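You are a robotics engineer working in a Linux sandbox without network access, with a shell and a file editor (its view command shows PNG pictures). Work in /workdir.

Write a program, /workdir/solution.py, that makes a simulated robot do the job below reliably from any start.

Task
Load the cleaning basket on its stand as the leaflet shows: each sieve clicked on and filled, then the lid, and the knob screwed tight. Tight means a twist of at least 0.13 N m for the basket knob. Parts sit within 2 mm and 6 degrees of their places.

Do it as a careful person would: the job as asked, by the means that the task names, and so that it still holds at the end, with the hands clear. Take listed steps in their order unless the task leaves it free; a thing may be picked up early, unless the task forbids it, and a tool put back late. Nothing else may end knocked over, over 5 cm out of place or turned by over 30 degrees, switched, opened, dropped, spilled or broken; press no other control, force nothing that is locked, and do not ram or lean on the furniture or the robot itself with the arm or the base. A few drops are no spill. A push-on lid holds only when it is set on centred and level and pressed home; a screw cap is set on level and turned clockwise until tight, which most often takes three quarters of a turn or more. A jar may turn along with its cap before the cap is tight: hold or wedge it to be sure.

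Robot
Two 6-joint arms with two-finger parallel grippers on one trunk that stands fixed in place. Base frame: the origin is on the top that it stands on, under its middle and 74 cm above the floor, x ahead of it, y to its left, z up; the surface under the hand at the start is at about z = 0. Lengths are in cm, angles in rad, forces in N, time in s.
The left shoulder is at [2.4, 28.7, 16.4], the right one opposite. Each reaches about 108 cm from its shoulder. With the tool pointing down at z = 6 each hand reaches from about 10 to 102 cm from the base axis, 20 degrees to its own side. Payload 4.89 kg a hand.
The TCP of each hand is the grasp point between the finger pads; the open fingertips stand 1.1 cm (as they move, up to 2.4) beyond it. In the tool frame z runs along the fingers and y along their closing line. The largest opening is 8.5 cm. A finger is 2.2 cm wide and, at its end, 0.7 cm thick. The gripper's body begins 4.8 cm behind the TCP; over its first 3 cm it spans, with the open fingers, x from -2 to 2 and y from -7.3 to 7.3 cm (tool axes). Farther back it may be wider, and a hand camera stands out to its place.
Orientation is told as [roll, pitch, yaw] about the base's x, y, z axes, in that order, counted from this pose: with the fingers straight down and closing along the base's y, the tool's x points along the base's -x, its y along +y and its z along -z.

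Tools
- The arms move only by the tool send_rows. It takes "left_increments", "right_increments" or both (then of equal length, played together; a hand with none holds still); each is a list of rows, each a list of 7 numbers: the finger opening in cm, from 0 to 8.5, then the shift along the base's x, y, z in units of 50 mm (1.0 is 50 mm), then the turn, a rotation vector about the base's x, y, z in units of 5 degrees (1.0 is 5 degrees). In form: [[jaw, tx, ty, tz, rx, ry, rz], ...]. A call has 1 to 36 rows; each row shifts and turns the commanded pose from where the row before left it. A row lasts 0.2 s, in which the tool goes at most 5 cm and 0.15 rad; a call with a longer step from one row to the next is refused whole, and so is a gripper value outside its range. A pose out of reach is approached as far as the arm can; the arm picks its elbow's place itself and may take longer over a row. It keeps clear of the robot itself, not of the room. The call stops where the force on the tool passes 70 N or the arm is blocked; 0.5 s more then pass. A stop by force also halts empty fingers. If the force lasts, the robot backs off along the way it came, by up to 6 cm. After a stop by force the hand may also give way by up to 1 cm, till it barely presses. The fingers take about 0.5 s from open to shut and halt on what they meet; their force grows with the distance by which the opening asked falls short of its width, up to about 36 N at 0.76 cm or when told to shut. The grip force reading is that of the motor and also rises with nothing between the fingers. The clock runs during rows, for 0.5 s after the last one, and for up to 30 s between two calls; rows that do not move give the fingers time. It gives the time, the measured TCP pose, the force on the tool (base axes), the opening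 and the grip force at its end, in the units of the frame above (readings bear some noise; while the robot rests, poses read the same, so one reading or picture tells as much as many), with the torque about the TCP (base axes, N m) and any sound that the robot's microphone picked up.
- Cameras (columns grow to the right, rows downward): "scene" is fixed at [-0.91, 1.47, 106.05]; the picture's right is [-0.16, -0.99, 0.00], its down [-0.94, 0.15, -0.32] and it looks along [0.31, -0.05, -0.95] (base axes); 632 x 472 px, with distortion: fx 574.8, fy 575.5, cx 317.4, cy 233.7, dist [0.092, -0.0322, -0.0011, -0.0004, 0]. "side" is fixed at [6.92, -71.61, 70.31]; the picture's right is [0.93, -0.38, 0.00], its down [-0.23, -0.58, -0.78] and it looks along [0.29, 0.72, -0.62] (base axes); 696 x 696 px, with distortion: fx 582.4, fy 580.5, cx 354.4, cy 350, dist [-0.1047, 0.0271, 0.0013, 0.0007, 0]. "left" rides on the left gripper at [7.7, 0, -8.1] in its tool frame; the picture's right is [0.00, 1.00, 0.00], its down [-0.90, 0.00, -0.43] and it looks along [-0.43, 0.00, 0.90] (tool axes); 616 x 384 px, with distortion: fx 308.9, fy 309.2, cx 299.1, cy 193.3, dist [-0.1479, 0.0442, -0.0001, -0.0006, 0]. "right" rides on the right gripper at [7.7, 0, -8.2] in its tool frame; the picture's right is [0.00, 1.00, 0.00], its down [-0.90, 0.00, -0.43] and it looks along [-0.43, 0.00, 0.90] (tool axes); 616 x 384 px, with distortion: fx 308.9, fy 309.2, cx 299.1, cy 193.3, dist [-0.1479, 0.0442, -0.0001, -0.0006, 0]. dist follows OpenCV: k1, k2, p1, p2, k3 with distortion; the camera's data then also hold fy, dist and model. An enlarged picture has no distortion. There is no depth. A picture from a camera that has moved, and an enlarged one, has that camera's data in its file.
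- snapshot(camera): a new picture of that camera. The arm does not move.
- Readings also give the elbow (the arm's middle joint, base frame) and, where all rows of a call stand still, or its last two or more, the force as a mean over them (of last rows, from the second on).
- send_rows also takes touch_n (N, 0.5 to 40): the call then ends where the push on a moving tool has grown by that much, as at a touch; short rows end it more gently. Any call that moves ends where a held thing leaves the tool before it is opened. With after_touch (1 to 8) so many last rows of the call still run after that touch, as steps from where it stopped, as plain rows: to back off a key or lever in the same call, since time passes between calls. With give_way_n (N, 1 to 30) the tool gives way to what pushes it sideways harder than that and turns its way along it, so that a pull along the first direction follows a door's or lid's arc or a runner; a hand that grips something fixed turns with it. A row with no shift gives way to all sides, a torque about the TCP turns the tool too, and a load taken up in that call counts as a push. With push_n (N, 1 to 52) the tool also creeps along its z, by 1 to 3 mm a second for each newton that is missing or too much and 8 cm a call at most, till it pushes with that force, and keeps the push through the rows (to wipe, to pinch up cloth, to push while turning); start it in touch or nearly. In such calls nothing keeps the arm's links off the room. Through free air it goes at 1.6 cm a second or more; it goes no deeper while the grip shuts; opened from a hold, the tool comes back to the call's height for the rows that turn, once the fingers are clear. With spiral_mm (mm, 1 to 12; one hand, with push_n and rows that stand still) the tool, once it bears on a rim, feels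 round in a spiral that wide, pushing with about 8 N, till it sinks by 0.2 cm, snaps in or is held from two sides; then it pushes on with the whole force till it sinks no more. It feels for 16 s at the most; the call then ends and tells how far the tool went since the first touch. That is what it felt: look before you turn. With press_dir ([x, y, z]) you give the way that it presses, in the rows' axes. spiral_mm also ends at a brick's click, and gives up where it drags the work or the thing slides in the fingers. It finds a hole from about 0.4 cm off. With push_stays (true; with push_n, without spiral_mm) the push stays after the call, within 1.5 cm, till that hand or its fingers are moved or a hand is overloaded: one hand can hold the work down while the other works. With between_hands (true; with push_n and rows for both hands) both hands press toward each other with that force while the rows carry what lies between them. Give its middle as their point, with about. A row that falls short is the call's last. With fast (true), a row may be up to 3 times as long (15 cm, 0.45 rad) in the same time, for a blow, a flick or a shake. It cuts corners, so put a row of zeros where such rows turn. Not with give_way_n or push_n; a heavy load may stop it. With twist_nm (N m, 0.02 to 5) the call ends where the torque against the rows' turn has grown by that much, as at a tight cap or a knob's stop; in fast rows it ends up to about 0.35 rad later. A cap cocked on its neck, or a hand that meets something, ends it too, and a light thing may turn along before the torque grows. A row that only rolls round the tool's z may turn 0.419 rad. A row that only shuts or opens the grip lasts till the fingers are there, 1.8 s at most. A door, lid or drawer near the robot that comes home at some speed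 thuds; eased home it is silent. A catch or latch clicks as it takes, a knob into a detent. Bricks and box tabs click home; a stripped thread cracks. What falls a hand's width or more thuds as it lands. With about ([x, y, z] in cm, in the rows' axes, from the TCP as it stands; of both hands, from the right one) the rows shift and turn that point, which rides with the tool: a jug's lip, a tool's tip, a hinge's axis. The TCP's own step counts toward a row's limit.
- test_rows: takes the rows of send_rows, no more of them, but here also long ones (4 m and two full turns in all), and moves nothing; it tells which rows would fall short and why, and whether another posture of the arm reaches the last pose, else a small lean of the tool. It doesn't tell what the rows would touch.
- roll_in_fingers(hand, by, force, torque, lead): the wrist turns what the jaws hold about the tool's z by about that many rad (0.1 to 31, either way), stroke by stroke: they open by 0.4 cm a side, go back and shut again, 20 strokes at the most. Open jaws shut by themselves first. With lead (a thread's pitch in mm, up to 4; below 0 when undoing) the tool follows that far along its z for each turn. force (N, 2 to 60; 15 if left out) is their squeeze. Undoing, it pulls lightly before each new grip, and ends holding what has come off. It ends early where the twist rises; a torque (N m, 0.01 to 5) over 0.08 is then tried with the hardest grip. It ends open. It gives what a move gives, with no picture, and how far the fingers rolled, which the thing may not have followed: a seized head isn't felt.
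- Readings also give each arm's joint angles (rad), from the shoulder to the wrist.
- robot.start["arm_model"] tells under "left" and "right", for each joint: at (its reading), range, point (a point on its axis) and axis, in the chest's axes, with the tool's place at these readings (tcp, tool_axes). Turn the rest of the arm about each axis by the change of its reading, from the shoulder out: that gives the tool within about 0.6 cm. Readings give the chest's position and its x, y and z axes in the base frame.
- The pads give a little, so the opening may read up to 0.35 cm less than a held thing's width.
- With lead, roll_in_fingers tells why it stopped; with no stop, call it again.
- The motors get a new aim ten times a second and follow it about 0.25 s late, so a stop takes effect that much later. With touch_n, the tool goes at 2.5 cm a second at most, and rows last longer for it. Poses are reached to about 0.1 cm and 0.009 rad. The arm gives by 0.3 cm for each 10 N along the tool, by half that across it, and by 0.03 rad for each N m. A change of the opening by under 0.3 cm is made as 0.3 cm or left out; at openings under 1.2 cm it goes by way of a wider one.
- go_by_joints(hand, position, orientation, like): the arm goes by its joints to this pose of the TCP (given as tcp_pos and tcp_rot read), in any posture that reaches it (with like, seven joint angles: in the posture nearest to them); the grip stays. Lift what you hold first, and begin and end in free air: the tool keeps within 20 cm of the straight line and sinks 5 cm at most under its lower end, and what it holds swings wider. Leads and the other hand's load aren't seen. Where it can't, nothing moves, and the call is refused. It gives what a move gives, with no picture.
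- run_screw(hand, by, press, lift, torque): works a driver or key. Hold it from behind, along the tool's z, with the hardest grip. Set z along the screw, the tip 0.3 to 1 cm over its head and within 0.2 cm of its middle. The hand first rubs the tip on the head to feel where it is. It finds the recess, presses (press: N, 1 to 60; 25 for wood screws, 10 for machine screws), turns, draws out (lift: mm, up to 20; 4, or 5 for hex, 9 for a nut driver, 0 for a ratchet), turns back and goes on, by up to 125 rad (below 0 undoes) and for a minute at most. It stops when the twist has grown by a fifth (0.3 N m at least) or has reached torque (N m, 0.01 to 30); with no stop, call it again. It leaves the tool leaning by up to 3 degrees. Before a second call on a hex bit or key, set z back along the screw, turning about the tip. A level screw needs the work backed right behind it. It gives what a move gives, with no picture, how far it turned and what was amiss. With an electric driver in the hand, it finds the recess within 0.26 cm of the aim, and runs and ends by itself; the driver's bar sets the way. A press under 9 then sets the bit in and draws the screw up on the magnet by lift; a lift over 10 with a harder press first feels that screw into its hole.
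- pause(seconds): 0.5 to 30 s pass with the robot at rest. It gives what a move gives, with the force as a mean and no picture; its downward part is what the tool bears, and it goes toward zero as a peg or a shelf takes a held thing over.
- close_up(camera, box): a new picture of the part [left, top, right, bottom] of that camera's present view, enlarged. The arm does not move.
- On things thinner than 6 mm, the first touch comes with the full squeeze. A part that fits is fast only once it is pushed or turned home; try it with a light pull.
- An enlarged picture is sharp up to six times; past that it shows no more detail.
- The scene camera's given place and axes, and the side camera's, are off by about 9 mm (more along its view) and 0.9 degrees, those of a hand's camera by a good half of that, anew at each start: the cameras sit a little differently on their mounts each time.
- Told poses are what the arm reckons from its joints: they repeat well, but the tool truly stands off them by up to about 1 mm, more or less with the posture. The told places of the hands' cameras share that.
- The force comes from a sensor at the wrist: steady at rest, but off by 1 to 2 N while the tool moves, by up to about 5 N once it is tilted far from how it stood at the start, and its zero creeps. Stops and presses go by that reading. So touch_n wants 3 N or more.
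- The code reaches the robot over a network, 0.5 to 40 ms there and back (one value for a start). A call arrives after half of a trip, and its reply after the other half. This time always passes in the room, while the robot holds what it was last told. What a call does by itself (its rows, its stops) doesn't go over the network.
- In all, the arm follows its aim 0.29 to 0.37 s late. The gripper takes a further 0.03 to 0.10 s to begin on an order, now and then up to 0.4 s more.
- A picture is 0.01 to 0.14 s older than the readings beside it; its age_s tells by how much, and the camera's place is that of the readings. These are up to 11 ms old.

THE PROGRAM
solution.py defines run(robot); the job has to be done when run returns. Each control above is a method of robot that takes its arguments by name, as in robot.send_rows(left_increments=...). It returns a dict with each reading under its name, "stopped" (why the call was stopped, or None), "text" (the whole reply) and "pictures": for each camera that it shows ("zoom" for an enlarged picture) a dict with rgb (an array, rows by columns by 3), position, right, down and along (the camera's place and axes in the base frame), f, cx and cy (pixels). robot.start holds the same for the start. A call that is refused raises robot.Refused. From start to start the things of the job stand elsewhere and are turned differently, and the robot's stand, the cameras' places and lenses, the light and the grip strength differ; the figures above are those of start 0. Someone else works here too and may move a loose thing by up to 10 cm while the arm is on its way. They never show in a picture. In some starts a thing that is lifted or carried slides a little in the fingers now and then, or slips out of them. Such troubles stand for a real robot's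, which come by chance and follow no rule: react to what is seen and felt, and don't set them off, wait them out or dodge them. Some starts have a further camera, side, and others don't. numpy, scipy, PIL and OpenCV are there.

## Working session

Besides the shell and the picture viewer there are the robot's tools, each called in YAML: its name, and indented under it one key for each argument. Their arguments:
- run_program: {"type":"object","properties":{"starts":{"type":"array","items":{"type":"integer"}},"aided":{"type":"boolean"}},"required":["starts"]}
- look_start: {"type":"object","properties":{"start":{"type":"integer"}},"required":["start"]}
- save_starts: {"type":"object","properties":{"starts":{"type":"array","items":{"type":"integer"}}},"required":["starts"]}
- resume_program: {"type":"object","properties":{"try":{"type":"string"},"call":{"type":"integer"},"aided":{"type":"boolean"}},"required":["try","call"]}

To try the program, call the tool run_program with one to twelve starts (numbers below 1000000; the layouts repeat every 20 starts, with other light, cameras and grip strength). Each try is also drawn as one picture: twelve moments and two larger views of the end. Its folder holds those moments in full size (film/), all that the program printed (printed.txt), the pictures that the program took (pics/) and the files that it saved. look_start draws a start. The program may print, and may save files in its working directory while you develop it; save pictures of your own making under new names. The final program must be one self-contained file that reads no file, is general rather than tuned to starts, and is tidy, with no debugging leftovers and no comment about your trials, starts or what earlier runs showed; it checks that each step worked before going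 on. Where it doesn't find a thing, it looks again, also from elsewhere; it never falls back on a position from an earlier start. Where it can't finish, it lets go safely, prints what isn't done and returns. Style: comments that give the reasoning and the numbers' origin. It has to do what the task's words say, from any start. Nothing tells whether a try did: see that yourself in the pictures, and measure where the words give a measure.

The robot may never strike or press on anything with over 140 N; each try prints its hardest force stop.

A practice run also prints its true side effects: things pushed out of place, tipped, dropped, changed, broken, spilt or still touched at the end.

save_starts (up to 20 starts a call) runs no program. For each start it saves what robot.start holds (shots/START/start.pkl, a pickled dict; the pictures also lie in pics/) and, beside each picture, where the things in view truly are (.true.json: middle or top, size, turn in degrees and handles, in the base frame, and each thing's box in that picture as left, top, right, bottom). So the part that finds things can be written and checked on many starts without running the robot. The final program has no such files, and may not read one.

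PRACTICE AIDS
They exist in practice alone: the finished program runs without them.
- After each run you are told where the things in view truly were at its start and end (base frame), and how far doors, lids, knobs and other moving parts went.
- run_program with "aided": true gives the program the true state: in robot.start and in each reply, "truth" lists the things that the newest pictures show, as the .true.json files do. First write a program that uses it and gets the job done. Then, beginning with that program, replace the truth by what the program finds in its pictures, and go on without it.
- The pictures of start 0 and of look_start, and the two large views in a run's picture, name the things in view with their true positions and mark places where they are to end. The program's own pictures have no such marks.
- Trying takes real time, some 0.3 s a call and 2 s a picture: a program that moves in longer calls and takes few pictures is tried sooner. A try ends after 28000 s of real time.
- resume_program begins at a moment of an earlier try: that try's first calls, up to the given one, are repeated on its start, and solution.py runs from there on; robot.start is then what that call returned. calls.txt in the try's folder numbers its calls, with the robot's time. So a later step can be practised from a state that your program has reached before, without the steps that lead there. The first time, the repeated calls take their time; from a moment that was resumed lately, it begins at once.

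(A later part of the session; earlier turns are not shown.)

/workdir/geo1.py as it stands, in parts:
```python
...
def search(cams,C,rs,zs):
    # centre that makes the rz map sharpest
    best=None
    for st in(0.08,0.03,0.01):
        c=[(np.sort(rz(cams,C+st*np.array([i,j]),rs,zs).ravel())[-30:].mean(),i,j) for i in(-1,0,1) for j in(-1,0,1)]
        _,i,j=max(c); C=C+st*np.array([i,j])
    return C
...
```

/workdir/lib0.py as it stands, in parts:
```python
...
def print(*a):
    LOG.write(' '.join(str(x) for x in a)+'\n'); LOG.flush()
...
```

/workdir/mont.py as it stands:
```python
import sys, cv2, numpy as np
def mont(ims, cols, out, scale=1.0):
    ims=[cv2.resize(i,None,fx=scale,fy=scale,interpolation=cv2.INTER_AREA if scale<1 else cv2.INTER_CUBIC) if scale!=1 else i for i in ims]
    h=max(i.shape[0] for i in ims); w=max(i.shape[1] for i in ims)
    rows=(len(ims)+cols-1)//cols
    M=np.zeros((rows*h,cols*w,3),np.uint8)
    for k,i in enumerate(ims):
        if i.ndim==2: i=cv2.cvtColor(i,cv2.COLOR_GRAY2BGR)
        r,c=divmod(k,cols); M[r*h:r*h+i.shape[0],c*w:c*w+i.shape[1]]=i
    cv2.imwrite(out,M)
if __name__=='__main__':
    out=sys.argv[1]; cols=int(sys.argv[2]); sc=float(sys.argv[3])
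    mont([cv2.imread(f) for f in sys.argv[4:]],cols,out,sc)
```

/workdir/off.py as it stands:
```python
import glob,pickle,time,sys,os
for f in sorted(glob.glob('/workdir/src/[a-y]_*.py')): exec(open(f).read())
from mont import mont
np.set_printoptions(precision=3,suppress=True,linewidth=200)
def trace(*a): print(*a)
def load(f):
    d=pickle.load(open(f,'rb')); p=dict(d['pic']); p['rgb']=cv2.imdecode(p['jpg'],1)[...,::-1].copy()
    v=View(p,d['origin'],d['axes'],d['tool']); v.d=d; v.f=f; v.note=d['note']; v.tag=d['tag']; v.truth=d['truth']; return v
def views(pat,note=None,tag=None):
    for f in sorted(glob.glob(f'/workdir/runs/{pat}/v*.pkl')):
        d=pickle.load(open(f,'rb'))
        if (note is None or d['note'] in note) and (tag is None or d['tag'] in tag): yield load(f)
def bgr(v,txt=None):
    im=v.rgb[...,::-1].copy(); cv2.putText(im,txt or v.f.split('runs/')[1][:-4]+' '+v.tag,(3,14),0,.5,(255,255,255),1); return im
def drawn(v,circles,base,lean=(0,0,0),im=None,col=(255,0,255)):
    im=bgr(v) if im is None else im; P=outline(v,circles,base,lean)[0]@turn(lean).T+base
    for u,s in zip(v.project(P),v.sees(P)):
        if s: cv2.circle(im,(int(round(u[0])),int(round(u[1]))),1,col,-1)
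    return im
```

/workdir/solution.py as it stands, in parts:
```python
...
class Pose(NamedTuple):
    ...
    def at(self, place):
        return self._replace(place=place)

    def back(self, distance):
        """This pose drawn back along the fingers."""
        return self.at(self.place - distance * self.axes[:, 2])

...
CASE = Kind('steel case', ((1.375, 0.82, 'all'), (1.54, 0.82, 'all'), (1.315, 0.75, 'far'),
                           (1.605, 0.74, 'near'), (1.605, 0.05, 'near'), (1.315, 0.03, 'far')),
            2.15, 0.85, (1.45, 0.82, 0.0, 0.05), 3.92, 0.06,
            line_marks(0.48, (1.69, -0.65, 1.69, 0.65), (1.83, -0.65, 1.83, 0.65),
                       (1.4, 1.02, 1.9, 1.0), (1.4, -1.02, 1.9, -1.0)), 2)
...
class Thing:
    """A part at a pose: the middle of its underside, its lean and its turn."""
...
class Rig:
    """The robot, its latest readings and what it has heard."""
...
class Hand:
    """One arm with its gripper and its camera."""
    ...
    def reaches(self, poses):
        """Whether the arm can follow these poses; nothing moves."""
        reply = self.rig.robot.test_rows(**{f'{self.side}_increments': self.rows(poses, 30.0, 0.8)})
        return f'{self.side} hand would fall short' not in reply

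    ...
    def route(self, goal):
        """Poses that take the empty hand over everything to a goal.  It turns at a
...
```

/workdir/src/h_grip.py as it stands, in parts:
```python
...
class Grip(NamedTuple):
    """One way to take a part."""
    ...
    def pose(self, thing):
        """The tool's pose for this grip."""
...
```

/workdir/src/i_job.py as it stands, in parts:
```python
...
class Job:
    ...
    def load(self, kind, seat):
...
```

```bash
cd /workdir && for s in 1 5 10 11 13 16; do echo "== $s"; grep -E "twist " runs/019_start$s/log.txt | awk '{printf "%s(%s) ", $3, $4} END {print ""}'; done; cat t20.py; cat data.py | head -40; cat show.py
```

```text
== 1
0.000(0.040) 0.010(0.040) -0.010(0.040) 0.010(0.040) 0.010(0.020) 0.020(0.020) 0.020(0.020) 0.010(0.020) 0.020(0.020) 0.020(0.020) 0.010(0.020) 0.010(0.020) 0.020(0.020) 0.010(0.020) 0.010(0.020) 0.010(0.020) 0.020(0.010) 0.020(0.010) 0.030(0.010) 0.010(0.010) 0.020(0.010) 0.020(0.010) 0.020(0.010) 0.020(0.010) 0.030(0.010) 0.030(0.010) 0.030(0.010) 0.020(0.010) 0.030(0.010) 0.030(0.010) 0.030(0.010) 0.030(0.010) 0.020(0.010) 0.030(0.010) 0.030(0.010) 0.020(0.010) 0.030(0.010) 0.020(0.010) 0.020(0.010) 0.030(0.010) 0.020(0.010) 0.030(0.010) 0.020(0.010) 0.020(0.010) 0.020(0.010) 0.020(0.010) 0.030(0.010) 0.020(0.010) 0.030(0.010) 0.020(0.010) 0.030(0.010) 0.010(0.010) 0.020(0.010) 0.020(0.010) 0.020(0.010) 0.030(0.010) 0.030(0.010) 0.030(0.010) 0.020(0.010) 0.020(0.010) 0.030(0.010) 0.020(0.010) 0.020(0.010) 0.020(0.010) 0.000(0.030) 0.000(0.030) 0.000(0.030) 0.000(0.030) 0.000(0.030) 0.010(0.030) 0.000(0.030) 0.000(0.030) 0.000(0.030) -0.010(0.030) 0.010(0.030) 0.000(0.030) 0.010(0.010) 0.020(0.010) 0.020(0.010) 0.020(0.010) 0.020(0.010) 0.020(0.010) 0.020(0.010) 0.030(0.010) 0.030(0.010) 0.020(0.010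) 0.020(0.010) 0.020(0.010) 0.040(-0.010) 0.050(-0.010) 0.040(-0.010) 0.040(-0.010) 0.040(-0.010) 0.070(-0.010) 0.180(-0.010) 
== 5
0.030(-0.010) 0.000(-0.010) 0.030(-0.010) 0.020(-0.010) 0.040(-0.010) 0.020(-0.010) 0.010(-0.010) 0.020(-0.010) 0.000(0.000) 0.000(0.000) 0.000(0.000) 0.010(0.000) 0.020(0.000) 0.010(0.000) 0.000(0.000) -0.010(0.000) 0.010(0.000) 0.000(0.000) 0.000(0.000) 0.020(0.000) 0.010(-0.020) 0.030(-0.020) 0.020(-0.020) 0.030(-0.020) 0.000(-0.020) 0.020(-0.020) -0.010(-0.020) 0.020(-0.020) 0.010(-0.020) 0.050(-0.020) 0.030(-0.020) 0.020(-0.020) 0.020(-0.020) 0.030(-0.020) 0.020(-0.020) 0.020(-0.020) 0.030(-0.020) 0.020(-0.020) 0.030(-0.020) 0.030(-0.020) 0.020(-0.020) 0.020(-0.020) 0.030(-0.020) 0.010(-0.020) 0.000(-0.020) 0.020(-0.020) 0.030(-0.020) 0.030(-0.020) 0.020(-0.020) 0.030(-0.020) 0.020(-0.020) 0.010(-0.020) 0.050(-0.020) 0.020(-0.020) 0.020(-0.020) 0.010(-0.020) 0.020(-0.020) 0.030(-0.020) 0.010(-0.020) 0.020(-0.020) 0.040(-0.020) 0.010(-0.020) 0.030(-0.020) 0.040(-0.020) 0.040(-0.020) 0.040(-0.020) 0.020(-0.020) 0.030(-0.020) 0.020(0.000) 0.040(0.000) -0.010(0.000) 0.010(0.000) -0.010(0.000) -0.010(0.000) -0.010(0.000) 0.010(0.000) 0.000(0.000) 0.000(0.000) 0.000(0.000) 0.020(0.000) 0.040(-0.020) 0.020(-0.020) 0.030(-0.020) 0.030(-0.020) 0.040(-0.020) 0.040(-0.020) 0.030(-0.020) 0.040(-0.020) 0.030(-0.020) 0.030(-0.020) 0.030(-0.020) 0.030(-0.020) 0.050(-0.020) 0.060(-0.020) 0.150(-0.020) 0.220(-0.020) 
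== 10
0.030(0.000) 0.020(0.000) 0.030(0.000) 0.040(0.000) 0.040(-0.010) 0.030(-0.010) 0.030(-0.010) 0.050(-0.010) 0.040(-0.010) 0.040(-0.010) 0.040(-0.010) 0.040(-0.010) 0.040(-0.010) 0.040(-0.010) 0.030(-0.010) 0.040(-0.010) 0.020(0.000) 0.020(0.000) 0.020(0.000) 0.020(0.000) 0.030(0.000) 0.030(0.000) 0.030(0.000) 0.020(0.000) 0.030(0.000) 0.020(0.000) 0.030(0.000) 0.030(0.000) 0.020(0.010) 0.020(0.010) 0.020(0.010) 0.010(0.010) 0.020(0.010) 0.010(0.010) 0.020(0.010) 0.020(0.010) 0.020(0.010) 0.010(0.010) 0.010(0.010) 0.020(0.010) 0.020(0.010) 0.030(0.010) 0.030(0.010) 0.010(0.010) 0.020(0.010) 0.030(0.010) 0.030(0.010) 0.020(0.010) 0.020(0.010) 0.020(0.010) 0.010(0.010) 0.020(0.010) 0.000(0.030) 0.000(0.030) -0.010(0.030) 0.000(0.030) 0.000(0.030) 0.000(0.030) 0.000(0.030) -0.010(0.030) 0.000(0.030) -0.010(0.030) -0.010(0.030) 0.000(0.030) 0.030(0.000) 0.020(0.000) 0.020(0.000) 0.020(0.000) 0.020(0.000) 0.020(0.000) 0.020(0.000) 0.020(0.000) 0.020(0.000) 0.020(0.000) 0.030(0.000) 0.030(0.000) 0.040(-0.010) 0.040(-0.010) 0.030(-0.010) 0.030(-0.010) 0.030(-0.010) 0.030(-0.010) 0.030(-0.010) 0.020(-0.010) 0.040(-0.010) 0.030(-0.010) 0.040(-0.010) 0.040(-0.010) 0.010(0.010) 0.020(0.010) 0.010(0.010) 0.010(0.010) 0.020(0.010) 0.060(0.010) 0.180(0.010) 
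== 11
0.010(0.000) 0.020(0.000) 0.020(0.000) 0.010(0.000) 0.020(0.000) 0.010(0.000) 0.010(0.000) 0.020(0.000) 0.030(-0.030) 0.030(-0.030) 0.030(-0.030) 0.040(-0.030) 0.020(-0.030) 0.030(-0.030) 0.020(-0.030) 0.030(-0.030) 0.030(-0.030) 0.040(-0.030) 0.040(-0.030) 0.040(-0.030) 0.010(-0.020) 0.030(-0.020) 0.030(-0.020) 0.040(-0.020) 0.020(-0.020) 0.010(-0.020) 0.020(-0.020) 0.010(-0.020) 0.020(-0.020) 0.020(-0.020) 0.030(-0.020) 0.020(-0.020) 0.050(-0.050) 0.050(-0.050) 0.060(-0.050) 0.060(-0.050) 0.050(-0.050) 0.050(-0.050) 0.050(-0.050) 0.060(-0.050) 0.050(-0.050) 0.060(-0.050) 0.040(-0.050) 0.050(-0.050) 0.040(-0.020) 0.040(-0.020) 0.030(-0.020) 0.030(-0.020) 0.020(-0.020) 0.040(-0.020) 0.020(-0.020) 0.030(-0.020) 0.020(-0.020) 0.020(-0.020) 0.030(-0.020) 0.020(-0.020) 0.030(-0.010) 0.030(-0.010) 0.020(-0.010) 0.020(-0.010) 0.020(-0.010) 0.020(-0.010) 0.020(-0.010) 0.030(-0.010) 0.020(-0.010) 0.020(-0.010) 0.020(-0.010) 0.020(-0.010) 0.040(-0.020) 0.040(-0.020) 0.030(-0.020) 0.040(-0.020) 0.040(-0.020) 0.030(-0.020) 0.030(-0.020) 0.030(-0.020) 0.030(-0.020) 0.020(-0.020) 0.040(-0.020) 0.020(-0.020) 0.030(-0.020) 0.040(-0.020) 0.020(-0.020) 0.030(-0.020) 0.040(-0.020) 0.010(-0.020) 0.030(-0.020) 0.030(-0.020) 0.040(-0.020) 0.030(-0.020) 0.030(-0.020) 0.020(-0.020) 0.010(0.010) 0.040(0.010) 0.160(0.010) 0.160(0.010) 0.130(0.010) 0.090(0.010) 0.100(0.010) 0.080(0.010) 0.150(0.010) 0.200(0.010) 
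== 13
0.040(0.000) 0.040(0.000) 0.040(0.000) 0.040(0.000) 0.030(0.000) 0.020(0.000) 0.020(0.000) 0.020(0.000) 0.020(0.000) 0.030(0.000) 0.030(0.000) 0.030(0.000) 0.030(0.000) 0.030(0.000) 0.030(0.000) 0.030(0.000) 0.030(-0.010) 0.040(-0.010) 0.030(-0.010) 0.030(-0.010) 0.040(-0.010) 0.050(-0.010) 0.020(-0.010) 0.040(-0.010) 0.030(-0.010) 0.030(-0.010) 0.040(-0.010) 0.030(-0.010) 0.000(0.020) -0.010(0.020) 0.000(0.020) 0.000(0.020) 0.000(0.020) 0.010(0.020) 0.000(0.020) 0.000(0.020) 0.000(0.020) 0.010(0.020) 0.000(0.020) 0.010(0.020) 0.010(0.000) 0.030(0.000) 0.030(0.000) 0.020(0.000) 0.020(0.000) 0.030(0.000) 0.030(0.000) 0.030(0.000) 0.020(0.000) 0.020(0.000) 0.040(0.000) 0.030(0.000) 0.040(-0.010) 0.040(-0.010) 0.040(-0.010) 0.040(-0.010) 0.020(-0.010) 0.030(-0.010) 0.030(-0.010) 0.040(-0.010) 0.030(-0.010) 0.040(-0.010) 0.030(-0.010) 0.030(-0.010) 0.020(0.000) 0.030(0.000) 0.030(0.000) 0.020(0.000) 0.010(0.000) 0.030(0.000) 0.020(0.000) 0.020(0.000) 0.020(0.000) 0.020(0.000) 0.020(0.000) 0.030(0.000) 0.020(0.000) 0.010(0.000) 0.030(0.000) 0.020(0.000) 0.020(0.000) 0.020(0.000) 0.030(0.000) 0.020(0.000) 0.020(0.000) 0.020(0.000) 0.030(0.000) 0.030(0.000) 0.020(0.010) 0.020(0.010) 0.010(0.010) 0.020(0.010) 0.020(0.010) 0.030(0.010) 0.160(0.010) 0.170(0.010) 0.260(0.010) 
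== 16
0.030(0.000) 0.030(0.000) 0.020(0.000) 0.020(0.000) 0.040(-0.030) 0.050(-0.030) 0.050(-0.030) 0.040(-0.030) 0.040(-0.030) 0.050(-0.030) 0.050(-0.030) 0.040(-0.030) 0.040(-0.030) 0.050(-0.030) 0.040(-0.030) 0.040(-0.030) 0.020(0.000) 0.020(0.000) 0.020(0.000) 0.010(0.000) 0.010(0.000) 0.020(0.000) 0.020(0.000) 0.020(0.000) 0.010(0.000) 0.010(0.000) 0.030(0.000) 0.020(0.000) 0.020(0.000) 0.020(0.000) 0.010(0.000) 0.020(0.000) 0.010(0.000) 0.010(0.000) 0.020(0.000) 0.010(0.000) 0.020(0.000) 0.010(0.000) 0.020(0.000) 0.010(0.000) 0.010(0.000) 0.020(0.000) 0.020(0.000) 0.020(0.000) 0.030(0.000) 0.020(0.000) 0.020(0.000) 0.010(0.000) 0.010(0.000) 0.010(0.000) 0.020(0.000) 0.010(0.000) 0.020(0.000) 0.020(0.000) 0.010(0.000) 0.010(0.000) 0.010(0.000) 0.010(0.000) 0.020(0.000) 0.010(0.000) 0.020(0.000) 0.010(0.000) 0.010(0.000) 0.010(0.000) 0.020(-0.010) 0.030(-0.010) 0.030(-0.010) 0.040(-0.010) 0.020(-0.010) 0.030(-0.010) 0.030(-0.010) 0.040(-0.010) 0.020(-0.010) 0.030(-0.010) 0.030(-0.010) 0.020(-0.010) 0.050(-0.030) 0.040(-0.030) 0.050(-0.030) 0.050(-0.030) 0.050(-0.030) 0.050(-0.030) 0.050(-0.030) 0.050(-0.030) 0.050(-0.030) 0.040(-0.030) 0.050(-0.030) 0.060(-0.030) 0.010(0.000) 0.020(0.000) 0.010(0.000) 0.010(0.000) 0.020(0.000) 0.040(0.000) 0.130(0.000) 0.210(0.000) 
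from data import *
V=list(views('019_start1',tag=('inspect',)))
for k in (2,4,6,12,14,20,22):
    a,b=V[k*1:k+2] if k%2==0 else None
    tip=(a.tool[0]+b.tool[0])/2
    T=[t for t in a.truth if 'centre' in t and t['centre'][2]>2.5]
    for kind in (CASE,BEZEL,COVER,RED):
        c=[t for t in T if NAMES[kind] in t['name']]
        if not c or max(t['centre'][2] for t in T if any(NAMES[q] in t['name'] for q in (CASE,BEZEL,COVER,RED)))>c[0]['centre'][2]+1: continue
        z=c[0]['centre'][2]-HALF[kind]; t0=time.time()
        r=strays([a,b],kind,np.array([30.5,0,z-.1]),2.4,[])
        print(a.f,kind.name,[t['centre'] for t in c],time.time()-t0)
from off import *
NAMES={CASE:'empty steel',BEZEL:'bezel',COVER:'copper',KNOB:'knob',LID:'lid',RED:'red r',YELLOW:'yellow r',BLUE:'blue r'}
HALF={CASE:.41,BEZEL:.25,COVER:.25,KNOB:.86,LID:.55,RED:1.55,YELLOW:1.55,BLUE:2.2}
def cases(pat,kind,tags=('take','in_fingers','inspect')):
    "views whose middle shows this kind, with its true pose"
    for v in views(pat,tag=tags):
        T=[t for t in v.truth or [] if NAMES[kind] in t['name'] and 'centre' in t]
        if not T: continue
        tip=v.tool[0]+v.tool[1][:,2]*2.3
        def off(t):
            d=np.array(t['centre'])-tip; return np.linalg.norm(d-(d@v.tool[1][:,2])*v.tool[1][:,2])
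        t=min(T,key=off); c=np.array(t['centre'],float); d=(c-tip)@v.tool[1][:,2]
        if off(t)>1.2 or d>7.6 or t.get('tilt',0)>8: continue
        if v.tag=='in_fingers' and d>1: continue
        b=c-HALF[kind]*UP
        if v.tag!='in_fingers':
            Z=np.array([0,.85,1.6,2.45,4.75,7.15]) if kind in SMALL else np.array([0,2.2,4.5,6.8,9.1]); z=Z[np.abs(Z-b[2]).argmin()]
            if abs(z-b[2])<.12: b[2]=z
        v.true=Thing(kind,b,LEVEL,np.radians(t['yaw']+(90 if kind.folds==3 else 0))); v.what=v.tag if v.tag!='take' else ('hover' if d>3 else 'last')+('_post' if b[2]>1 else '_table')
        if v.tag=='inspect' and kind in SMALL and abs(b[2]-{CASE:2.45,BEZEL:4.75,COVER:7.15,KNOB:10.2}[kind])>.2: continue
        yield v
from off import *
# usage: show.py run n n n ... ; montage of views
ims=[]; run=None
for a in sys.argv[1:]:
    if not a.isdigit(): run=a; continue
    v=load(f'runs/{run}/v{int(a):03d}.pkl'); im=bgr(v); s=470/max(im.shape[:2]); ims.append(cv2.resize(im,None,fx=s,fy=s,interpolation=cv2.INTER_AREA))
mont(ims,4,'v/a.png')
```

```bash
cd /workdir && grep -A75 "STEP screwing" runs/019_start11/log.txt | tail -52 | cut -c1-190
```

```text
 914.2 twist 0.010 0.000
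 915.1    . l 1  [30.47, -0.0, 13.6] [-0.003, -0.004, -0.796] F [-1.0, 0.9, 5.4] Tz 0.020 w 2.690 34.600 
 915.1 twist 0.020 0.000
 915.9    . l 1  [30.47, -0.0, 13.59] [-0.003, -0.005, -1.199] F [-1.4, 1.0, 5.2] Tz 0.020 w 2.690 34.600 
 915.9 twist 0.020 0.000
 916.8    . l 1  [30.46, -0.01, 13.58] [0.0, -0.002, -1.6] F [-0.7, 1.0, 5.6] Tz 0.010 w 2.690 35.100 
 916.8 twist 0.010 0.000
 917.7    . l 1  [30.47, -0.01, 13.57] [0.0, -0.002, -1.996] F [-1.1, 0.8, 5.0] Tz 0.020 w 2.690 34.900 
 917.7 twist 0.020 0.000
 918.5    . l 1  [30.47, -0.01, 13.57] [-0.001, -0.003, -2.398] F [-1.4, 1.3, 5.0] Tz 0.010 w 2.690 34.700 
 918.5 twist 0.010 0.000
 919.4    . l 1  [30.47, -0.01, 13.56] [-0.002, -0.004, -2.802] F [-1.4, 1.3, 5.6] Tz 0.010 w 2.690 34.800 
 919.4 twist 0.010 0.000
 920.2    . l 1  [30.47, 0.02, 13.56] [-0.002, -0.003, 3.084] F [-0.9, 1.4, 5.2] Tz 0.020 w 2.690 34.700 
 920.2 twist 0.020 0.000
 921.8    . l 2  [30.46, 0.02, 13.56] [0.0, -0.003, 3.082] F [0.1, 0.2, -0.3] Tz 0.000 w 3.490 0.100 
 922.9    . l 2  [30.36, 0.02, 12.52] [0.0, -0.003, 3.082] F [0.1, 0.1, 0.2] Tz 0.000 w 3.490 0.100 
 926.1    . l 13  [30.4, 0.03, 12.54] [0.002, 0.0, 1.6] F [0.1, -0.1, -0.4] Tz -0.010 w 3.490 0.100 
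 927.0    . l 1  [30.42, 0.02, 12.71] [0.0, 0.0, 1.599] F [0.0, -0.4, -0.5] Tz -0.010 w 3.490 0.000 
 927.8    . l 1  [30.42, 0.03, 12.7] [0.002, 0.0, 1.599] F [0.0, -0.4, -0.6] Tz -0.020 w 3.490 0.100 
 928.6    . l 1  [30.42, 0.03, 12.7] [0.002, 0.0, 1.599] F [0.1, -0.3, -0.6] Tz -0.020 w 3.490 0.100 
 929.9    . l 2  [30.43, 0.03, 12.79] [0.0, 0.0, 1.599] F [2.0, -0.1, -0.6] Tz -0.030 w 2.620 34.600 
 930.7    . l 1  [30.44, 0.03, 12.79] [0.0, 0.0, 1.199] F [3.8, -0.4, -0.4] Tz 0.000 w 2.620 34.400 
 930.7 twist 0.030 -0.030
 931.5    . l 1  [30.44, 0.03, 12.78] [0.0, 0.0, 0.799] F [3.8, -0.5, -0.8] Tz 0.000 w 2.620 35.200 
 931.5 twist 0.030 -0.030
 932.4    . l 1  [30.45, 0.02, 12.77] [0.0, -0.002, 0.398] F [3.9, -0.9, -0.4] Tz 0.000 w 2.620 35.100 
 932.4 twist 0.030 -0.030
 933.2    . l 1  [30.45, 0.01, 12.77] [0.002, -0.002, -0.005] F [3.8, -0.9, -0.5] Tz 0.010 w 2.620 35.000 
 933.2 twist 0.040 -0.030
 934.0    . l 1  [30.45, 0.0, 12.76] [0.003, -0.004, -0.405] F [4.1, -1.0, -0.3] Tz -0.010 w 2.620 34.800 
 934.0 twist 0.020 -0.030
 934.9    . l 1  [30.44, -0.01, 12.76] [0.004, -0.003, -0.805] F [3.8, -0.8, -0.7] Tz 0.000 w 2.620 34.800 
 934.9 twist 0.030 -0.030
 935.7    . l 1  [30.44, -0.01, 12.75] [0.002, -0.002, -1.204] F [0.8, -0.2, -0.1] Tz -0.010 w 2.620 34.700 
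 935.7 twist 0.020 -0.030
 936.5    . l 1  [30.44, -0.01, 12.74] [0.0, -0.002, -1.6] F [0.8, -0.2, -0.5] Tz 0.000 w 2.620 35.000 
 936.5 twist 0.030 -0.030
 937.4    . l 1  [30.47, -0.0, 12.74] [-0.002, -0.001, -2.006] F [0.0, -0.2, -0.5] Tz 0.000 w 2.620 34.300 
 937.4 twist 0.030 -0.030
 938.2    . l 1  [30.46, -0.0, 12.74] [-0.002, -0.002, -2.407] F [-0.3, 0.5, 2.4] Tz 0.010 w 2.620 34.400 
 938.2 twist 0.040 -0.030
 939.0    . l 1  [30.46, -0.0, 12.73] [-0.002, -0.004, -2.805] F [-0.9, 0.9, 2.6] Tz 0.010 w 2.620 35.300 
 939.0 twist 0.040 -0.030
 940.0    . l 1  [30.46, 0.01, 12.72] [-0.002, -0.003, 3.084] F [-0.8, 0.8, 2.7] Tz 0.010 w 2.620 34.600 
 940.0 twist 0.040 -0.030
 941.2    . l 2  [30.43, -0.02, 12.6] [-0.002, -0.003, 3.082] F [-0.3, 0.2, -0.2] Tz -0.010 w 3.520 0.100 
 942.3    . l 2  [30.4, 0.03, 12.79] [0.005, 0.004, 3.082] F [0.0, -0.1, -0.3] Tz -0.020 w 3.520 0.200 
 945.5    . l 13  [30.42, -0.01, 12.77] [0.005, -0.002, 1.602] F [0.1, 0.1, -0.2] Tz -0.010 w 3.520 0.100 
 946.7    . l 2  [30.45, -0.01, 12.79] [0.005, -0.002, 1.602] F [2.2, 0.1, 0.3] Tz -0.020 w 2.590 34.900 
 947.6    . l 1  [30.44, -0.0, 12.78] [0.003, -0.001, 1.205] F [4.1, -0.8, -0.4] Tz -0.010 w 2.590 35.500 
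 947.6 twist 0.010 -0.020
```

```bash
cd /workdir && grep -nE "SETBACK|plan|STEP" runs/019_start6/log.txt | cut -c1-200 | tail -32; n=$(grep -n SETBACK runs/019_start6/log.txt | head -1 | cut -d: -f1); sed -n "$((n-12)),$((n+6))p" runs/019_start6/log.txt | cut -c1-260; cat off.py
```

```text
1:   0.0 STEP finding the stand 0
20:  32.2 STEP looking round 0
44:  37.2 STEP finding the stand 0
61:  74.4 STEP looking round 0
125:  79.5 STEP making room 0
126:  79.5 plan right Grip(yaw=np.float64(-1.3322676295501878e-15), pitch=0, width=2.67) [36.115 -8.829 -0.062] gap 3.405
151: 145.7 STEP setting on the red sieve 0
153: 149.0 plan left Grip(yaw=np.float64(-1.3322676295501878e-15), pitch=0, width=1.68) [19.669 14.375  0.018] gap 10.841
183: 181.2 STEP clicking on the red sieve 0
197: 196.2 STEP putting in a steel case 0
199: 200.5 plan right Grip(yaw=-1.0210176124166828, pitch=0, width=3.92) [ 18.715 -12.077   1.453] gap 0.629
227: 235.7 STEP putting in a steel case 0
228: 235.7 plan right Grip(yaw=-0.5846852994181004, pitch=0, width=3.92) [ 14.839 -16.955   1.498] gap 0.461
256: 272.1 STEP putting in a steel case 0
257: 272.1 plan right Grip(yaw=-0.1047197551196597, pitch=0.6, width=3.92) [ 10.958 -21.834   1.456] gap 1.670
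271: 290.8 SETBACK putting in a steel case the fingers closed to 2.9 cm on the steel case
274: 294.5 STEP putting in a steel case 1
276: 296.0 SETBACK putting in a steel case the right hand did not arrive (out of reach)
279: 297.7 STEP putting in a steel case 2
281: 298.6 SETBACK putting in a steel case the right hand did not arrive (out of reach)
284: 300.5 STEP putting in a steel case 3
286: 301.4 SETBACK putting in a steel case the right hand did not arrive (out of reach)
289: 303.3 STEP putting in a steel case 4
291: 304.2 SETBACK putting in a steel case the right hand did not arrive (out of reach)
294: 306.1 STEP putting in a steel case 5
296: 307.0 SETBACK putting in a steel case the right hand did not arrive (out of reach)
299: 308.9 STEP putting in a steel case 6
301: 309.8 SETBACK putting in a steel case the right hand did not arrive (out of reach)
304: 311.7 STEP putting in a steel case 7
306: 312.6 SETBACK putting in a steel case the right hand did not arrive (out of reach)
 278.5    view 77 take
 278.5       recognise [ 10.958 -21.834   1.456] [('steel ', 0.76, 0.05), ('gold b', 0.67, 0.45), ('copper', 0.55, 0.22), ('basket', 0.47, 0.65)] [ 10.942 -21.793   1.572]
 278.5 seen steel case [ 10.938 -21.792   1.568] [0.004 0.014 0.   ] 1.422 0.765
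 282.4    . r 2  [12.81, -22.02, 5.5] [-0.002, 0.599, -0.145] F [-0.3, 0.8, -0.3] Tz 0.040 w 4.920 0.100 
 284.0    . r 5 {'touch_n': 5} [11.94, -21.95, 4.43] [-0.001, 0.597, -0.154] F [0.5, 0.8, -1.2] Tz 0.040 w 4.920 0.200 
 286.1    . r 7 {'touch_n': 5} [11.94, -21.95, 4.43] [-0.001, 0.597, -0.154] F [0.5, 0.8, -1.1] Tz 0.060 w 4.920 0.000 
 287.0    . r 1  [11.94, -21.95, 4.43] [-0.001, 0.597, -0.154] F [0.6, 0.8, -1.3] Tz 0.050 w 4.920 0.100 ["right hand out of reach, approached as far as the arm can: row 1 (row 1: the arm would meet the robot's body; short by 0.4 cm and 0.0 rad)"]
 287.8    . r 1  [11.94, -21.95, 4.43] [-0.001, 0.597, -0.154] F [0.9, 0.6, -1.1] Tz 0.040 w 4.920 0.000 ["right hand out of reach, approached as far as the arm can: row 1 (row 1: the arm would meet the robot's body; short by 0.4 cm and 0.0 rad)"]
 288.7    . r 1  [11.94, -21.95, 4.43] [-0.001, 0.597, -0.154] F [0.5, 1.0, -1.3] Tz 0.070 w 4.920 0.000 ["right hand out of reach, approached as far as the arm can: row 1 (row 1: the arm would meet the robot's body; short by 0.4 cm and 0.0 rad)"]
 288.7    view 78 take
 288.7 last [ 0.026 -0.017  0.081] [ 0.002 -0.004  0.   ] 0.884
 290.8    . r 2  [12.06, -21.92, 4.58] [0.0, 0.597, -0.152] F [0.2, 0.8, 5.9] Tz -0.020 w 2.910 39.600 
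 290.8 SETBACK putting in a steel case the fingers closed to 2.9 cm on the steel case
 293.2    . r 2  [12.11, -21.94, 4.63] [-0.006, 0.595, -0.155] F [-0.6, 0.7, -1.0] Tz 0.030 w 3.480 0.000 
 294.5    . r 4  [11.92, -21.95, 11.71] [0.005, 0.597, -0.15] F [0.0, 0.6, -0.3] Tz 0.020 w 3.480 0.000 ["right hand out of reach, approached as far as the arm can: row 3 (row 3: the arm would meet the robot's body; short by 3.8 cm and 0.0 rad)"]
 294.5 STEP putting in a steel case 1
 296.0    . r 22  [11.99, -21.91, 11.68] [0.009, 0.597, -0.145] F [2.5, 2.3, -3.3] Tz 0.080 w 8.520 0.100 ["right hand out of reach, approached as far as the arm can: row 1 (row 1: the arm would meet the robot's body; short by 4.3 cm and 0.0 rad)"]
 296.0 SETBACK putting in a steel case the right hand did not arrive (out of reach)
 297.1    . r 2  [11.99, -21.91, 11.68] [0.009, 0.597, -0.145] F [2.5, 2.2, -2.9] Tz 0.080 w 8.520 0.000 
import glob,pickle,time,sys,os
for f in sorted(glob.glob('/workdir/src/[a-y]_*.py')): exec(open(f).read())
from mont import mont
np.set_printoptions(precision=3,suppress=True,linewidth=200)
def trace(*a): print(*a)
def load(f):
    d=pickle.load(open(f,'rb')); p=dict(d['pic']); p['rgb']=cv2.imdecode(p['jpg'],1)[...,::-1].copy()
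    v=View(p,d['origin'],d['axes'],d['tool']); v.d=d; v.f=f; v.note=d['note']; v.tag=d['tag']; v.truth=d['truth']; return v
def views(pat,note=None,tag=None):
    for f in sorted(glob.glob(f'/workdir/runs/{pat}/v*.pkl')):
        d=pickle.load(open(f,'rb'))
        if (note is None or d['note'] in note) and (tag is None or d['tag'] in tag): yield load(f)
def bgr(v,txt=None):
    im=v.rgb[...,::-1].copy(); cv2.putText(im,txt or v.f.split('runs/')[1][:-4]+' '+v.tag,(3,14),0,.5,(255,255,255),1); return im
def drawn(v,circles,base,lean=(0,0,0),im=None,col=(255,0,255)):
    im=bgr(v) if im is None else im; P=outline(v,circles,base,lean)[0]@turn(lean).T+base
    for u,s in zip(v.project(P),v.sees(P)):
        if s: cv2.circle(im,(int(round(u[0])),int(round(u[1]))),1,col,-1)
    return im
```

```bash
cd /workdir && python - <<'E'
import pickle
s=pickle.load(open('shots/6/start.pkl','rb'))
import numpy as np
m=s['arm_model']['right']
for k,v in m.items():
    print(k, v if k!='joints' else '')
    if k=='joints':
        for j in v: print('  ',j)
E
ls shots/6 shots/6/pics; python - <<'E'
import json,glob
f=sorted(glob.glob('/workdir/shots/6/pics/*scene*.true.json'))[0]
d=json.load(open(f))
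for t in (d if isinstance(d,list) else d.get('things',d)): print({k:v for k,v in t.items() if k in('name','centre','top','size','yaw')})
E
```

```text
at [0.01676, -0.14748, 0.0, 1.75999, 1.61129, 1.56957, 0.01728]
range [[-2.96706, 2.96706], [-1.65806, 1.95477], [0.0, 0.0], [0.03491, 2.86234], [-1.15192, 4.76475], [-2.96706, 2.96706], [-3.05433, 3.05433]]
point [[6.0, -42.0, 0.0], [5.77, -28.2, 0.0], [5.77, -28.2, 0.0], [-0.26, -41.4, 42.04], [38.9, -40.75, 40.41], [38.69, -28.05, 40.41], [48.68, -27.87, 30.4]]
axis [[0.0, 0.0, 1.0], [-0.0168, 0.9999, 0.0], [0.0, 0.0, 0.0], [-0.0168, 0.9999, 0.0], [0.0168, -0.9999, 0.0], [-0.9999, -0.0168, 0.0012], [-0.0012, 0.0011, -1.0]]
slides [False, False, False, False, False, False, False]
tcp [48.66, -27.85, 16.19]
tool_axes [[-1.0, 0.0005, 0.0012], [0.0005, 1.0, 0.0011], [-0.0012, 0.0011, -1.0]]
shots/6:
pics
start.pkl

shots/6/pics:
000_left.json
000_left.png
000_left.true.json
000_right.json
000_right.png
000_right.true.json
000_scene.json
000_scene.png
000_scene.true.json
000_side.json
000_side.png
000_side.true.json
{'name': 'empty steel case', 'centre': [18.7, -12.1, 2.0], 'size': [3.9, 3.1, 0.8], 'yaw': -149.0}
{'name': 'empty steel case', 'centre': [14.8, -17.0, 2.0], 'size': [3.9, 3.1, 0.8], 'yaw': -124.0}
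{'name': 'empty steel case', 'centre': [11.0, -21.8, 2.0], 'size': [3.9, 3.1, 0.8], 'yaw': -99.0}
{'name': 'gold bezel', 'centre': [23.1, -15.6, 1.8], 'size': [3.5, 3.4, 0.5], 'yaw': -149.0}
{'name': 'gold bezel', 'centre': [19.2, -20.4, 1.8], 'size': [3.5, 3.4, 0.5], 'yaw': -124.0}
{'name': 'gold bezel', 'centre': [15.4, -25.3, 1.8], 'size': [3.5, 3.4, 0.5], 'yaw': -99.0}
{'name': 'copper case cover', 'centre': [27.5, -19.1, 1.8], 'size': [3.1, 3.1, 0.5], 'yaw': -149.0}
{'name': 'copper case cover', 'centre': [23.6, -23.9, 1.8], 'size': [3.1, 3.1, 0.5], 'yaw': -124.0}
{'name': 'copper case cover', 'centre': [19.7, -28.8, 1.8], 'size': [3.1, 3.1, 0.5], 'yaw': -99.0}
{'name': 'gauze lid', 'centre': [44.7, 1.4, 0.6], 'size': [11.3, 11.3, 1.1], 'yaw': -95.0}
{'name': 'red rimmed sieve', 'centre': [19.6, 14.4, 1.6], 'size': [11.3, 11.3, 3.1], 'yaw': -56.0}
{'name': 'yellow rimmed sieve', 'centre': [36.8, 31.0, 1.6], 'size': [11.3, 11.3, 3.1], 'yaw': 53.0}
{'name': 'blue rimmed sieve', 'centre': [42.6, 14.9, 2.2], 'size': [11.3, 11.3, 4.4], 'yaw': -92.0}
{'name': 'basket knob', 'centre': [35.9, -8.7, 0.9], 'size': [2.7, 2.7, 1.7], 'yaw': 171.0}
{'name': 'basket leaflet', 'centre': [63.3, -4.7, 13.3], 'size': [42.0, 19.3, 26.5], 'yaw': -89.0}
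{'name': 'winding key', 'centre': [38.9, -41.2, 2.3], 'size': [4.4, 1.0, 3.1], 'yaw': -90.0}
```

```bash
cd /workdir && python - <<'E'
import json,glob,numpy as np
rows=[]
for s in range(20):
    f=glob.glob(f'shots/{s}/pics/*scene*.true.json')[0]
    d=json.load(open(f)); T=d if isinstance(d,list) else d.get('things',d)
    for t in T:
        if 'centre' in t and any(k in t['name'] for k in('case','bezel','knob','sieve','lid')):
            x,y,z=t['centre']; rows.append((round(float(np.hypot(x-6,abs(y)-30)),1),s,t['name'][:12],x,y,t['yaw']))
rows.sort(); print(*rows[:14],sep='\n')
print(sorted(rows,key=lambda r:r[3])[:6]); print(sorted(rows,key=lambda r:-r[3])[:4]); print(sorted(rows,key=lambda r:-abs(r[4]))[:5])
E
cat src_old/[a-f]_*.py src_old/h_grip.py > solution.py; cat >> solution.py <<'E'

def trace(*a): pass
def run(robot):
    rig=Rig(robot)
    for side in ('right','left'):
        hand=Hand(rig,side); hand.jaw=4.9
        for x,y in ((11,-21.8),(15.4,-25.3),(8,-24)):
            print(side,x,y)
            for pitch in (0,.45,.6,.8,1.0):
                out=''
                for yaw in np.arange(-2.4,2.5,.3):
                    p=Grip(yaw,pitch,3.92).pose(Thing(CASE,np.array([x,y,1.6])))
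                    r=hand.route(p.back(6))[:-2]+[p.back(12),p.back(6)]
                    a=hand.reaches(r+[p]); b=a and hand.reaches(r+[p.at(p.back(-1.0).place+[-.5,0,0])])
                    out+='#' if b else '+' if a else '.'
                print(f'  {pitch:4}',out)
E
```

```text
(7.1, 13, 'yellow rimme', 11.7, 25.7, -109.0)
(7.9, 3, 'yellow rimme', 9.1, 22.7, 178.0)
(9.3, 13, 'basket knob', 7.0, -20.8, 119.0)
(9.6, 6, 'empty steel ', 11.0, -21.8, -99.0)
(10.5, 6, 'gold bezel', 15.4, -25.3, -99.0)
(11.4, 15, 'empty steel ', 15.8, -24.1, -92.0)
(11.7, 15, 'empty steel ', 17.7, -30.0, -67.0)
(12.0, 14, 'empty steel ', 17.5, -26.7, -80.0)
(12.2, 9, 'yellow rimme', 17.7, 26.4, 159.0)
(12.2, 11, 'empty steel ', 11.5, -19.1, -99.0)
(12.4, 11, 'gold bezel', 15.9, -22.6, -99.0)
(12.4, 16, 'yellow rimme', 18.3, 28.4, -16.0)
(12.6, 4, 'basket knob', 7.4, -17.5, 53.0)
(12.9, 0, 'empty steel ', 18.6, -27.3, -80.0)
[(9.3, 13, 'basket knob', 7.0, -20.8, 119.0), (12.6, 4, 'basket knob', 7.4, -17.5, 53.0), (7.9, 3, 'yellow rimme', 9.1, 22.7, 178.0), (19.4, 12, 'empty steel ', 10.4, -11.1, -75.0), (9.6, 6, 'empty steel ', 11.0, -21.8, -99.0), (12.2, 11, 'empty steel ', 11.5, -19.1, -99.0)]
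[(44.1, 0, 'basket knob', 49.4, -22.4, 55.0), (43.0, 17, 'basket knob', 49.0, -28.2, 144.0), (41.2, 8, 'basket knob', 47.2, -29.3, 168.0), (41.4, 19, 'basket knob', 45.8, -18.6, 74.0)]
[(28.2, 9, 'empty steel ', 32.1, -40.6, -29.0), (31.1, 8, 'copper case ', 35.3, -40.3, -67.0), (20.0, 18, 'yellow rimme', 23.2, 40.2, 70.0), (25.7, 8, 'gold bezel', 29.8, -39.6, -67.0), (20.3, 8, 'empty steel ', 24.2, -38.9, -67.0)]
```

run_program:
  starts: [6]
  aided: true

```text
start 6: the program ran to its end; ended at 19 s after 626 calls; force stops 0; side effects: none; picture: runs/020_start6/film.png
truly, at the start (base frame, cm): empty steel case middle [18.7, -12.1, 2.0], turned -149.0 degrees; empty steel case middle [14.8, -17.0, 2.0], turned -124.0 degrees; empty steel case middle [11.0, -21.8, 2.0], turned -99.0 degrees; gold bezel middle [23.1, -15.6, 1.8], turned -149.0 degrees; gold bezel middle [19.2, -20.4, 1.8], turned -124.0 degrees; gold bezel middle [15.4, -25.3, 1.8], turned -99.0 degrees; copper case cover middle [27.5, -19.1, 1.8], turned -149.0 degrees; copper case cover middle [23.6, -23.9, 1.8], turned -124.0 degrees; copper case cover middle [19.7, -28.8, 1.8], turned -99.0 degrees; gauze lid middle [44.7, 1.4, 0.6], turned -95.0 degrees; red rimmed sieve middle [19.6, 14.4, 1.6], turned -56.0 degrees; yellow rimmed sieve middle [36.8, 31.0, 1.6], turned 53.0 degrees; blue rimmed sieve middle [42.6, 14.9, 2.2], turned -92.0 degrees; basket knob middle [35.9, -8.7, 0.9], turned 171.0 degrees; basket leaflet middle [63.3, -4.7, 13.3], turned -89.0 degrees; winding key middle [38.9, -41.2, 2.3], turned -90.0 degrees
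truly, at the end (base frame, cm): empty steel case middle [18.7, -12.1, 2.0], turned -149.0 degrees; empty steel case middle [14.8, -17.0, 2.0], turned -124.0 degrees; empty steel case middle [11.0, -21.8, 2.0], turned -99.0 degrees; gold bezel middle [23.1, -15.6, 1.8], turned -149.0 degrees; gold bezel middle [19.2, -20.4, 1.8], turned -124.0 degrees; gold bezel middle [15.4, -25.3, 1.8], turned -99.0 degrees; copper case cover middle [27.5, -19.1, 1.8], turned -149.0 degrees; copper case cover middle [23.6, -23.9, 1.8], turned -124.0 degrees; copper case cover middle [19.7, -28.8, 1.8], turned -99.0 degrees; gauze lid middle [44.7, 1.4, 0.6], turned -95.0 degrees; red rimmed sieve middle [19.6, 14.4, 1.6], turned -56.0 degrees; yellow rimmed sieve middle [36.8, 31.0, 1.6], turned 53.0 degrees; blue rimmed sieve middle [42.6, 14.9, 2.2], turned -92.0 degrees; basket knob middle [35.9, -8.7, 0.9], turned 171.0 degrees; basket leaflet middle [63.3, -4.7, 13.3], turned -89.0 degrees; winding key middle [38.9, -41.2, 2.3], turned -90.0 degrees
right 11 -21.8
     0 .................
  0.45 ........+########
   0.6 ........#########
   0.8 ........#######..
   1.0 .......########..
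right 15.4 -25.3
     0 .................
  0.45 .........#######.
   0.6 ........########+
   0.8 .......+########.
   1.0 .......########..
right 8 -24
     0 .................
  0.45 ...........######
   0.6 ..........#####.#
   0.8 .........######..
   1.0 ........+#####...
left 11 -21.8
     0 .................
  0.45 .................
   0.6 .................
   0.8 .........++##++..
   1.0 ........#####....
left 15.4 -25.3
     0 .................
  0.45 .................
   0.6 .........+.......
   0.8 .........######..
   1.0 ........######...
left 8 -24
     0 .................
  0.45 .................
   0.6 .................
   0.8 .................
   1.0 ...........++....
```

```bash
cd /workdir && python - <<'E'
import glob,re,collections,numpy as np
D=collections.defaultdict(list); S=collections.defaultdict(list); H=collections.defaultdict(list); L=[];F=collections.defaultdict(list)
for f in glob.glob('runs/019_start*/log.txt'):
    step=''
    for l in open(f):
        m=re.search(r'inspect (.+?) \[(.*?)\] \[(.*?)\] (\S+) (\S+)',l)
        if m and float(m[4])>.35: D[m[1]].append((float(m[4]),float(m[5])))
        if 'view' in l: tag=l.split()[-1]
        m=re.search(r'recognise \[.*?\] (\[.*\]) \[',l)
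        if m:
            r=eval(m[1].replace('np.float64','')); b=max(r,key=lambda x:x[1]-.4*x[2])
            (S if tag=='survey' else H)[b[0]].append(b[1:])
        m=re.search(r'last \[.*\] \[.*\] (\S+)',l)
        if m: L.append(float(m[1]))
        m=re.search(r'in_fingers (.+?) \[.*\] \S+ (\S+) (\S+)$',l)
        if m: F[m[1]].append(float(m[2]))
for n,X in (('inspect',D),('survey',S),('hover',H)):
    for k,v in X.items():
        v=np.array(v); print(n,k,len(v),'match',np.sort(v[:,0]).round(2)[:9] if n!='survey' else np.sort(v[:,0]).round(2)[:22],'col',np.sort(v[v[:,0]>(.6 if n=='survey' else 0),1]).round(2)[-4:])
print('last',np.sort(L)[:8]); print({k:np.sort(v)[:3] for k,v in F.items()})
E
```

```text
inspect red sieve 20 match [0.79 0.79 0.8  0.8  0.8  0.8  0.81 0.81 0.81] col [0.09 0.11 0.18 0.2 ]
inspect steel case 29 match [0.45 0.51 0.52 0.54 0.54 0.54 0.54 0.58 0.58] col [0.09 0.13 0.14 0.15]
inspect yellow sieve 18 match [0.81 0.84 0.84 0.84 0.85 0.85 0.85 0.85 0.85] col [0.28 0.28 0.29 0.33]
inspect gold bezel 27 match [0.62 0.63 0.64 0.64 0.65 0.66 0.66 0.66 0.68] col [0.12 0.12 0.16 0.17]
inspect blue sieve 18 match [0.73 0.74 0.75 0.76 0.76 0.76 0.76 0.76 0.77] col [0.13 0.13 0.13 0.14]
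inspect copper cover 25 match [0.54 0.59 0.6  0.65 0.66 0.66 0.68 0.7  0.7 ] col [0.1  0.12 0.13 0.17]
inspect gauze lid 13 match [0.35 0.37 0.38 0.39 0.39 0.4  0.4  0.66 0.77] col [0.36 0.39 0.4  0.42]
inspect basket knob 6 match [0.61 0.64 0.71 0.74 0.76 0.77] col [0.07 0.09 0.15 0.22]
survey yellow 11 match [0.83 0.84 0.84 0.87 0.88 0.88 0.91 0.92 0.92 0.93 0.96] col [0.12 0.14 0.2  0.22]
survey red si 13 match [0.81 0.85 0.85 0.85 0.86 0.86 0.86 0.87 0.87 0.87 0.88 0.89 0.9 ] col [0.1  0.11 0.11 0.13]
survey blue s 11 match [0.79 0.8  0.8  0.81 0.81 0.82 0.82 0.82 0.83 0.84 0.85] col [0.13 0.13 0.16 0.17]
survey gauze  104 match [0.09 0.12 0.12 0.12 0.12 0.13 0.13 0.13 0.14 0.14 0.14 0.14 0.14 0.15
 0.15 0.15 0.15 0.15 0.15 0.15 0.16 0.16] col [0.05 0.06 0.09 0.12]
survey steel  355 match [0.02 0.03 0.03 0.03 0.03 0.03 0.04 0.04 0.04 0.04 0.04 0.04 0.04 0.04
 0.04 0.04 0.04 0.05 0.05 0.05 0.05 0.05] col [0.09 0.09 0.09 0.09]
survey basket 34 match [0.07 0.11 0.11 0.25 0.25 0.29 0.29 0.36 0.39 0.41 0.41 0.43 0.43 0.43
 0.43 0.44 0.44 0.44 0.44 0.49 0.83 0.84] col [0.57 0.6  0.71 0.75]
survey copper 253 match [0.05 0.08 0.08 0.08 0.08 0.08 0.09 0.09 0.09 0.09 0.09 0.09 0.09 0.09
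 0.1  0.1  0.1  0.1  0.1  0.1  0.1  0.1 ] col [0.12 0.14 0.14 0.15]
survey gold b 420 match [0.05 0.07 0.08 0.08 0.08 0.08 0.08 0.09 0.09 0.1  0.1  0.1  0.1  0.1
 0.1  0.1  0.1  0.1  0.11 0.11 0.11 0.11] col [0.45 0.45 0.48 0.49]
hover red si 13 match [0.73 0.73 0.73 0.73 0.74 0.74 0.75 0.75 0.76] col [0.08 0.08 0.09 0.11]
hover steel  41 match [0.63 0.65 0.7  0.7  0.71 0.75 0.75 0.75 0.75] col [0.12 0.12 0.13 0.15]
hover yellow 14 match [0.74 0.74 0.75 0.77 0.79 0.79 0.79 0.8  0.8 ] col [0.1  0.11 0.13 0.13]
hover gold b 34 match [0.46 0.47 0.5  0.71 0.77 0.77 0.78 0.78 0.79] col [0.13 0.14 0.14 0.17]
hover blue s 9 match [0.63 0.64 0.7  0.7  0.72 0.72 0.72 0.75 0.75] col [0.07 0.07 0.08 0.11]
hover copper 35 match [0.35 0.37 0.38 0.39 0.4  0.4  0.41 0.45 0.48] col [0.11 0.12 0.13 0.14]
hover gauze  17 match [0.02 0.06 0.13 0.41 0.6  0.61 0.61 0.62 0.64] col [0.67 0.68 0.68 0.68]
hover basket 12 match [0.69 0.71 0.74 0.76 0.77 0.79 0.8  0.8  0.83] col [0.19 0.2  0.21 0.24]
last [0.058 0.357 0.619 0.639 0.647 0.647 0.649 0.649]
{'red sieve': array([0.663, 0.672, 0.677]), 'steel case': array([0.567, 0.594, 0.597]), 'yellow sieve': array([0.681, 0.7  , 0.703]), 'gold bezel': array([0.612, 0.626, 0.628]), 'blue sieve': array([0.549, 0.563, 0.572]), 'copper cover': array([0.673, 0.685, 0.691]), 'gauze lid': array([0.676, 0.692, 0.698]), 'basket knob': array([0.567, 0.612, 0.627])}
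```

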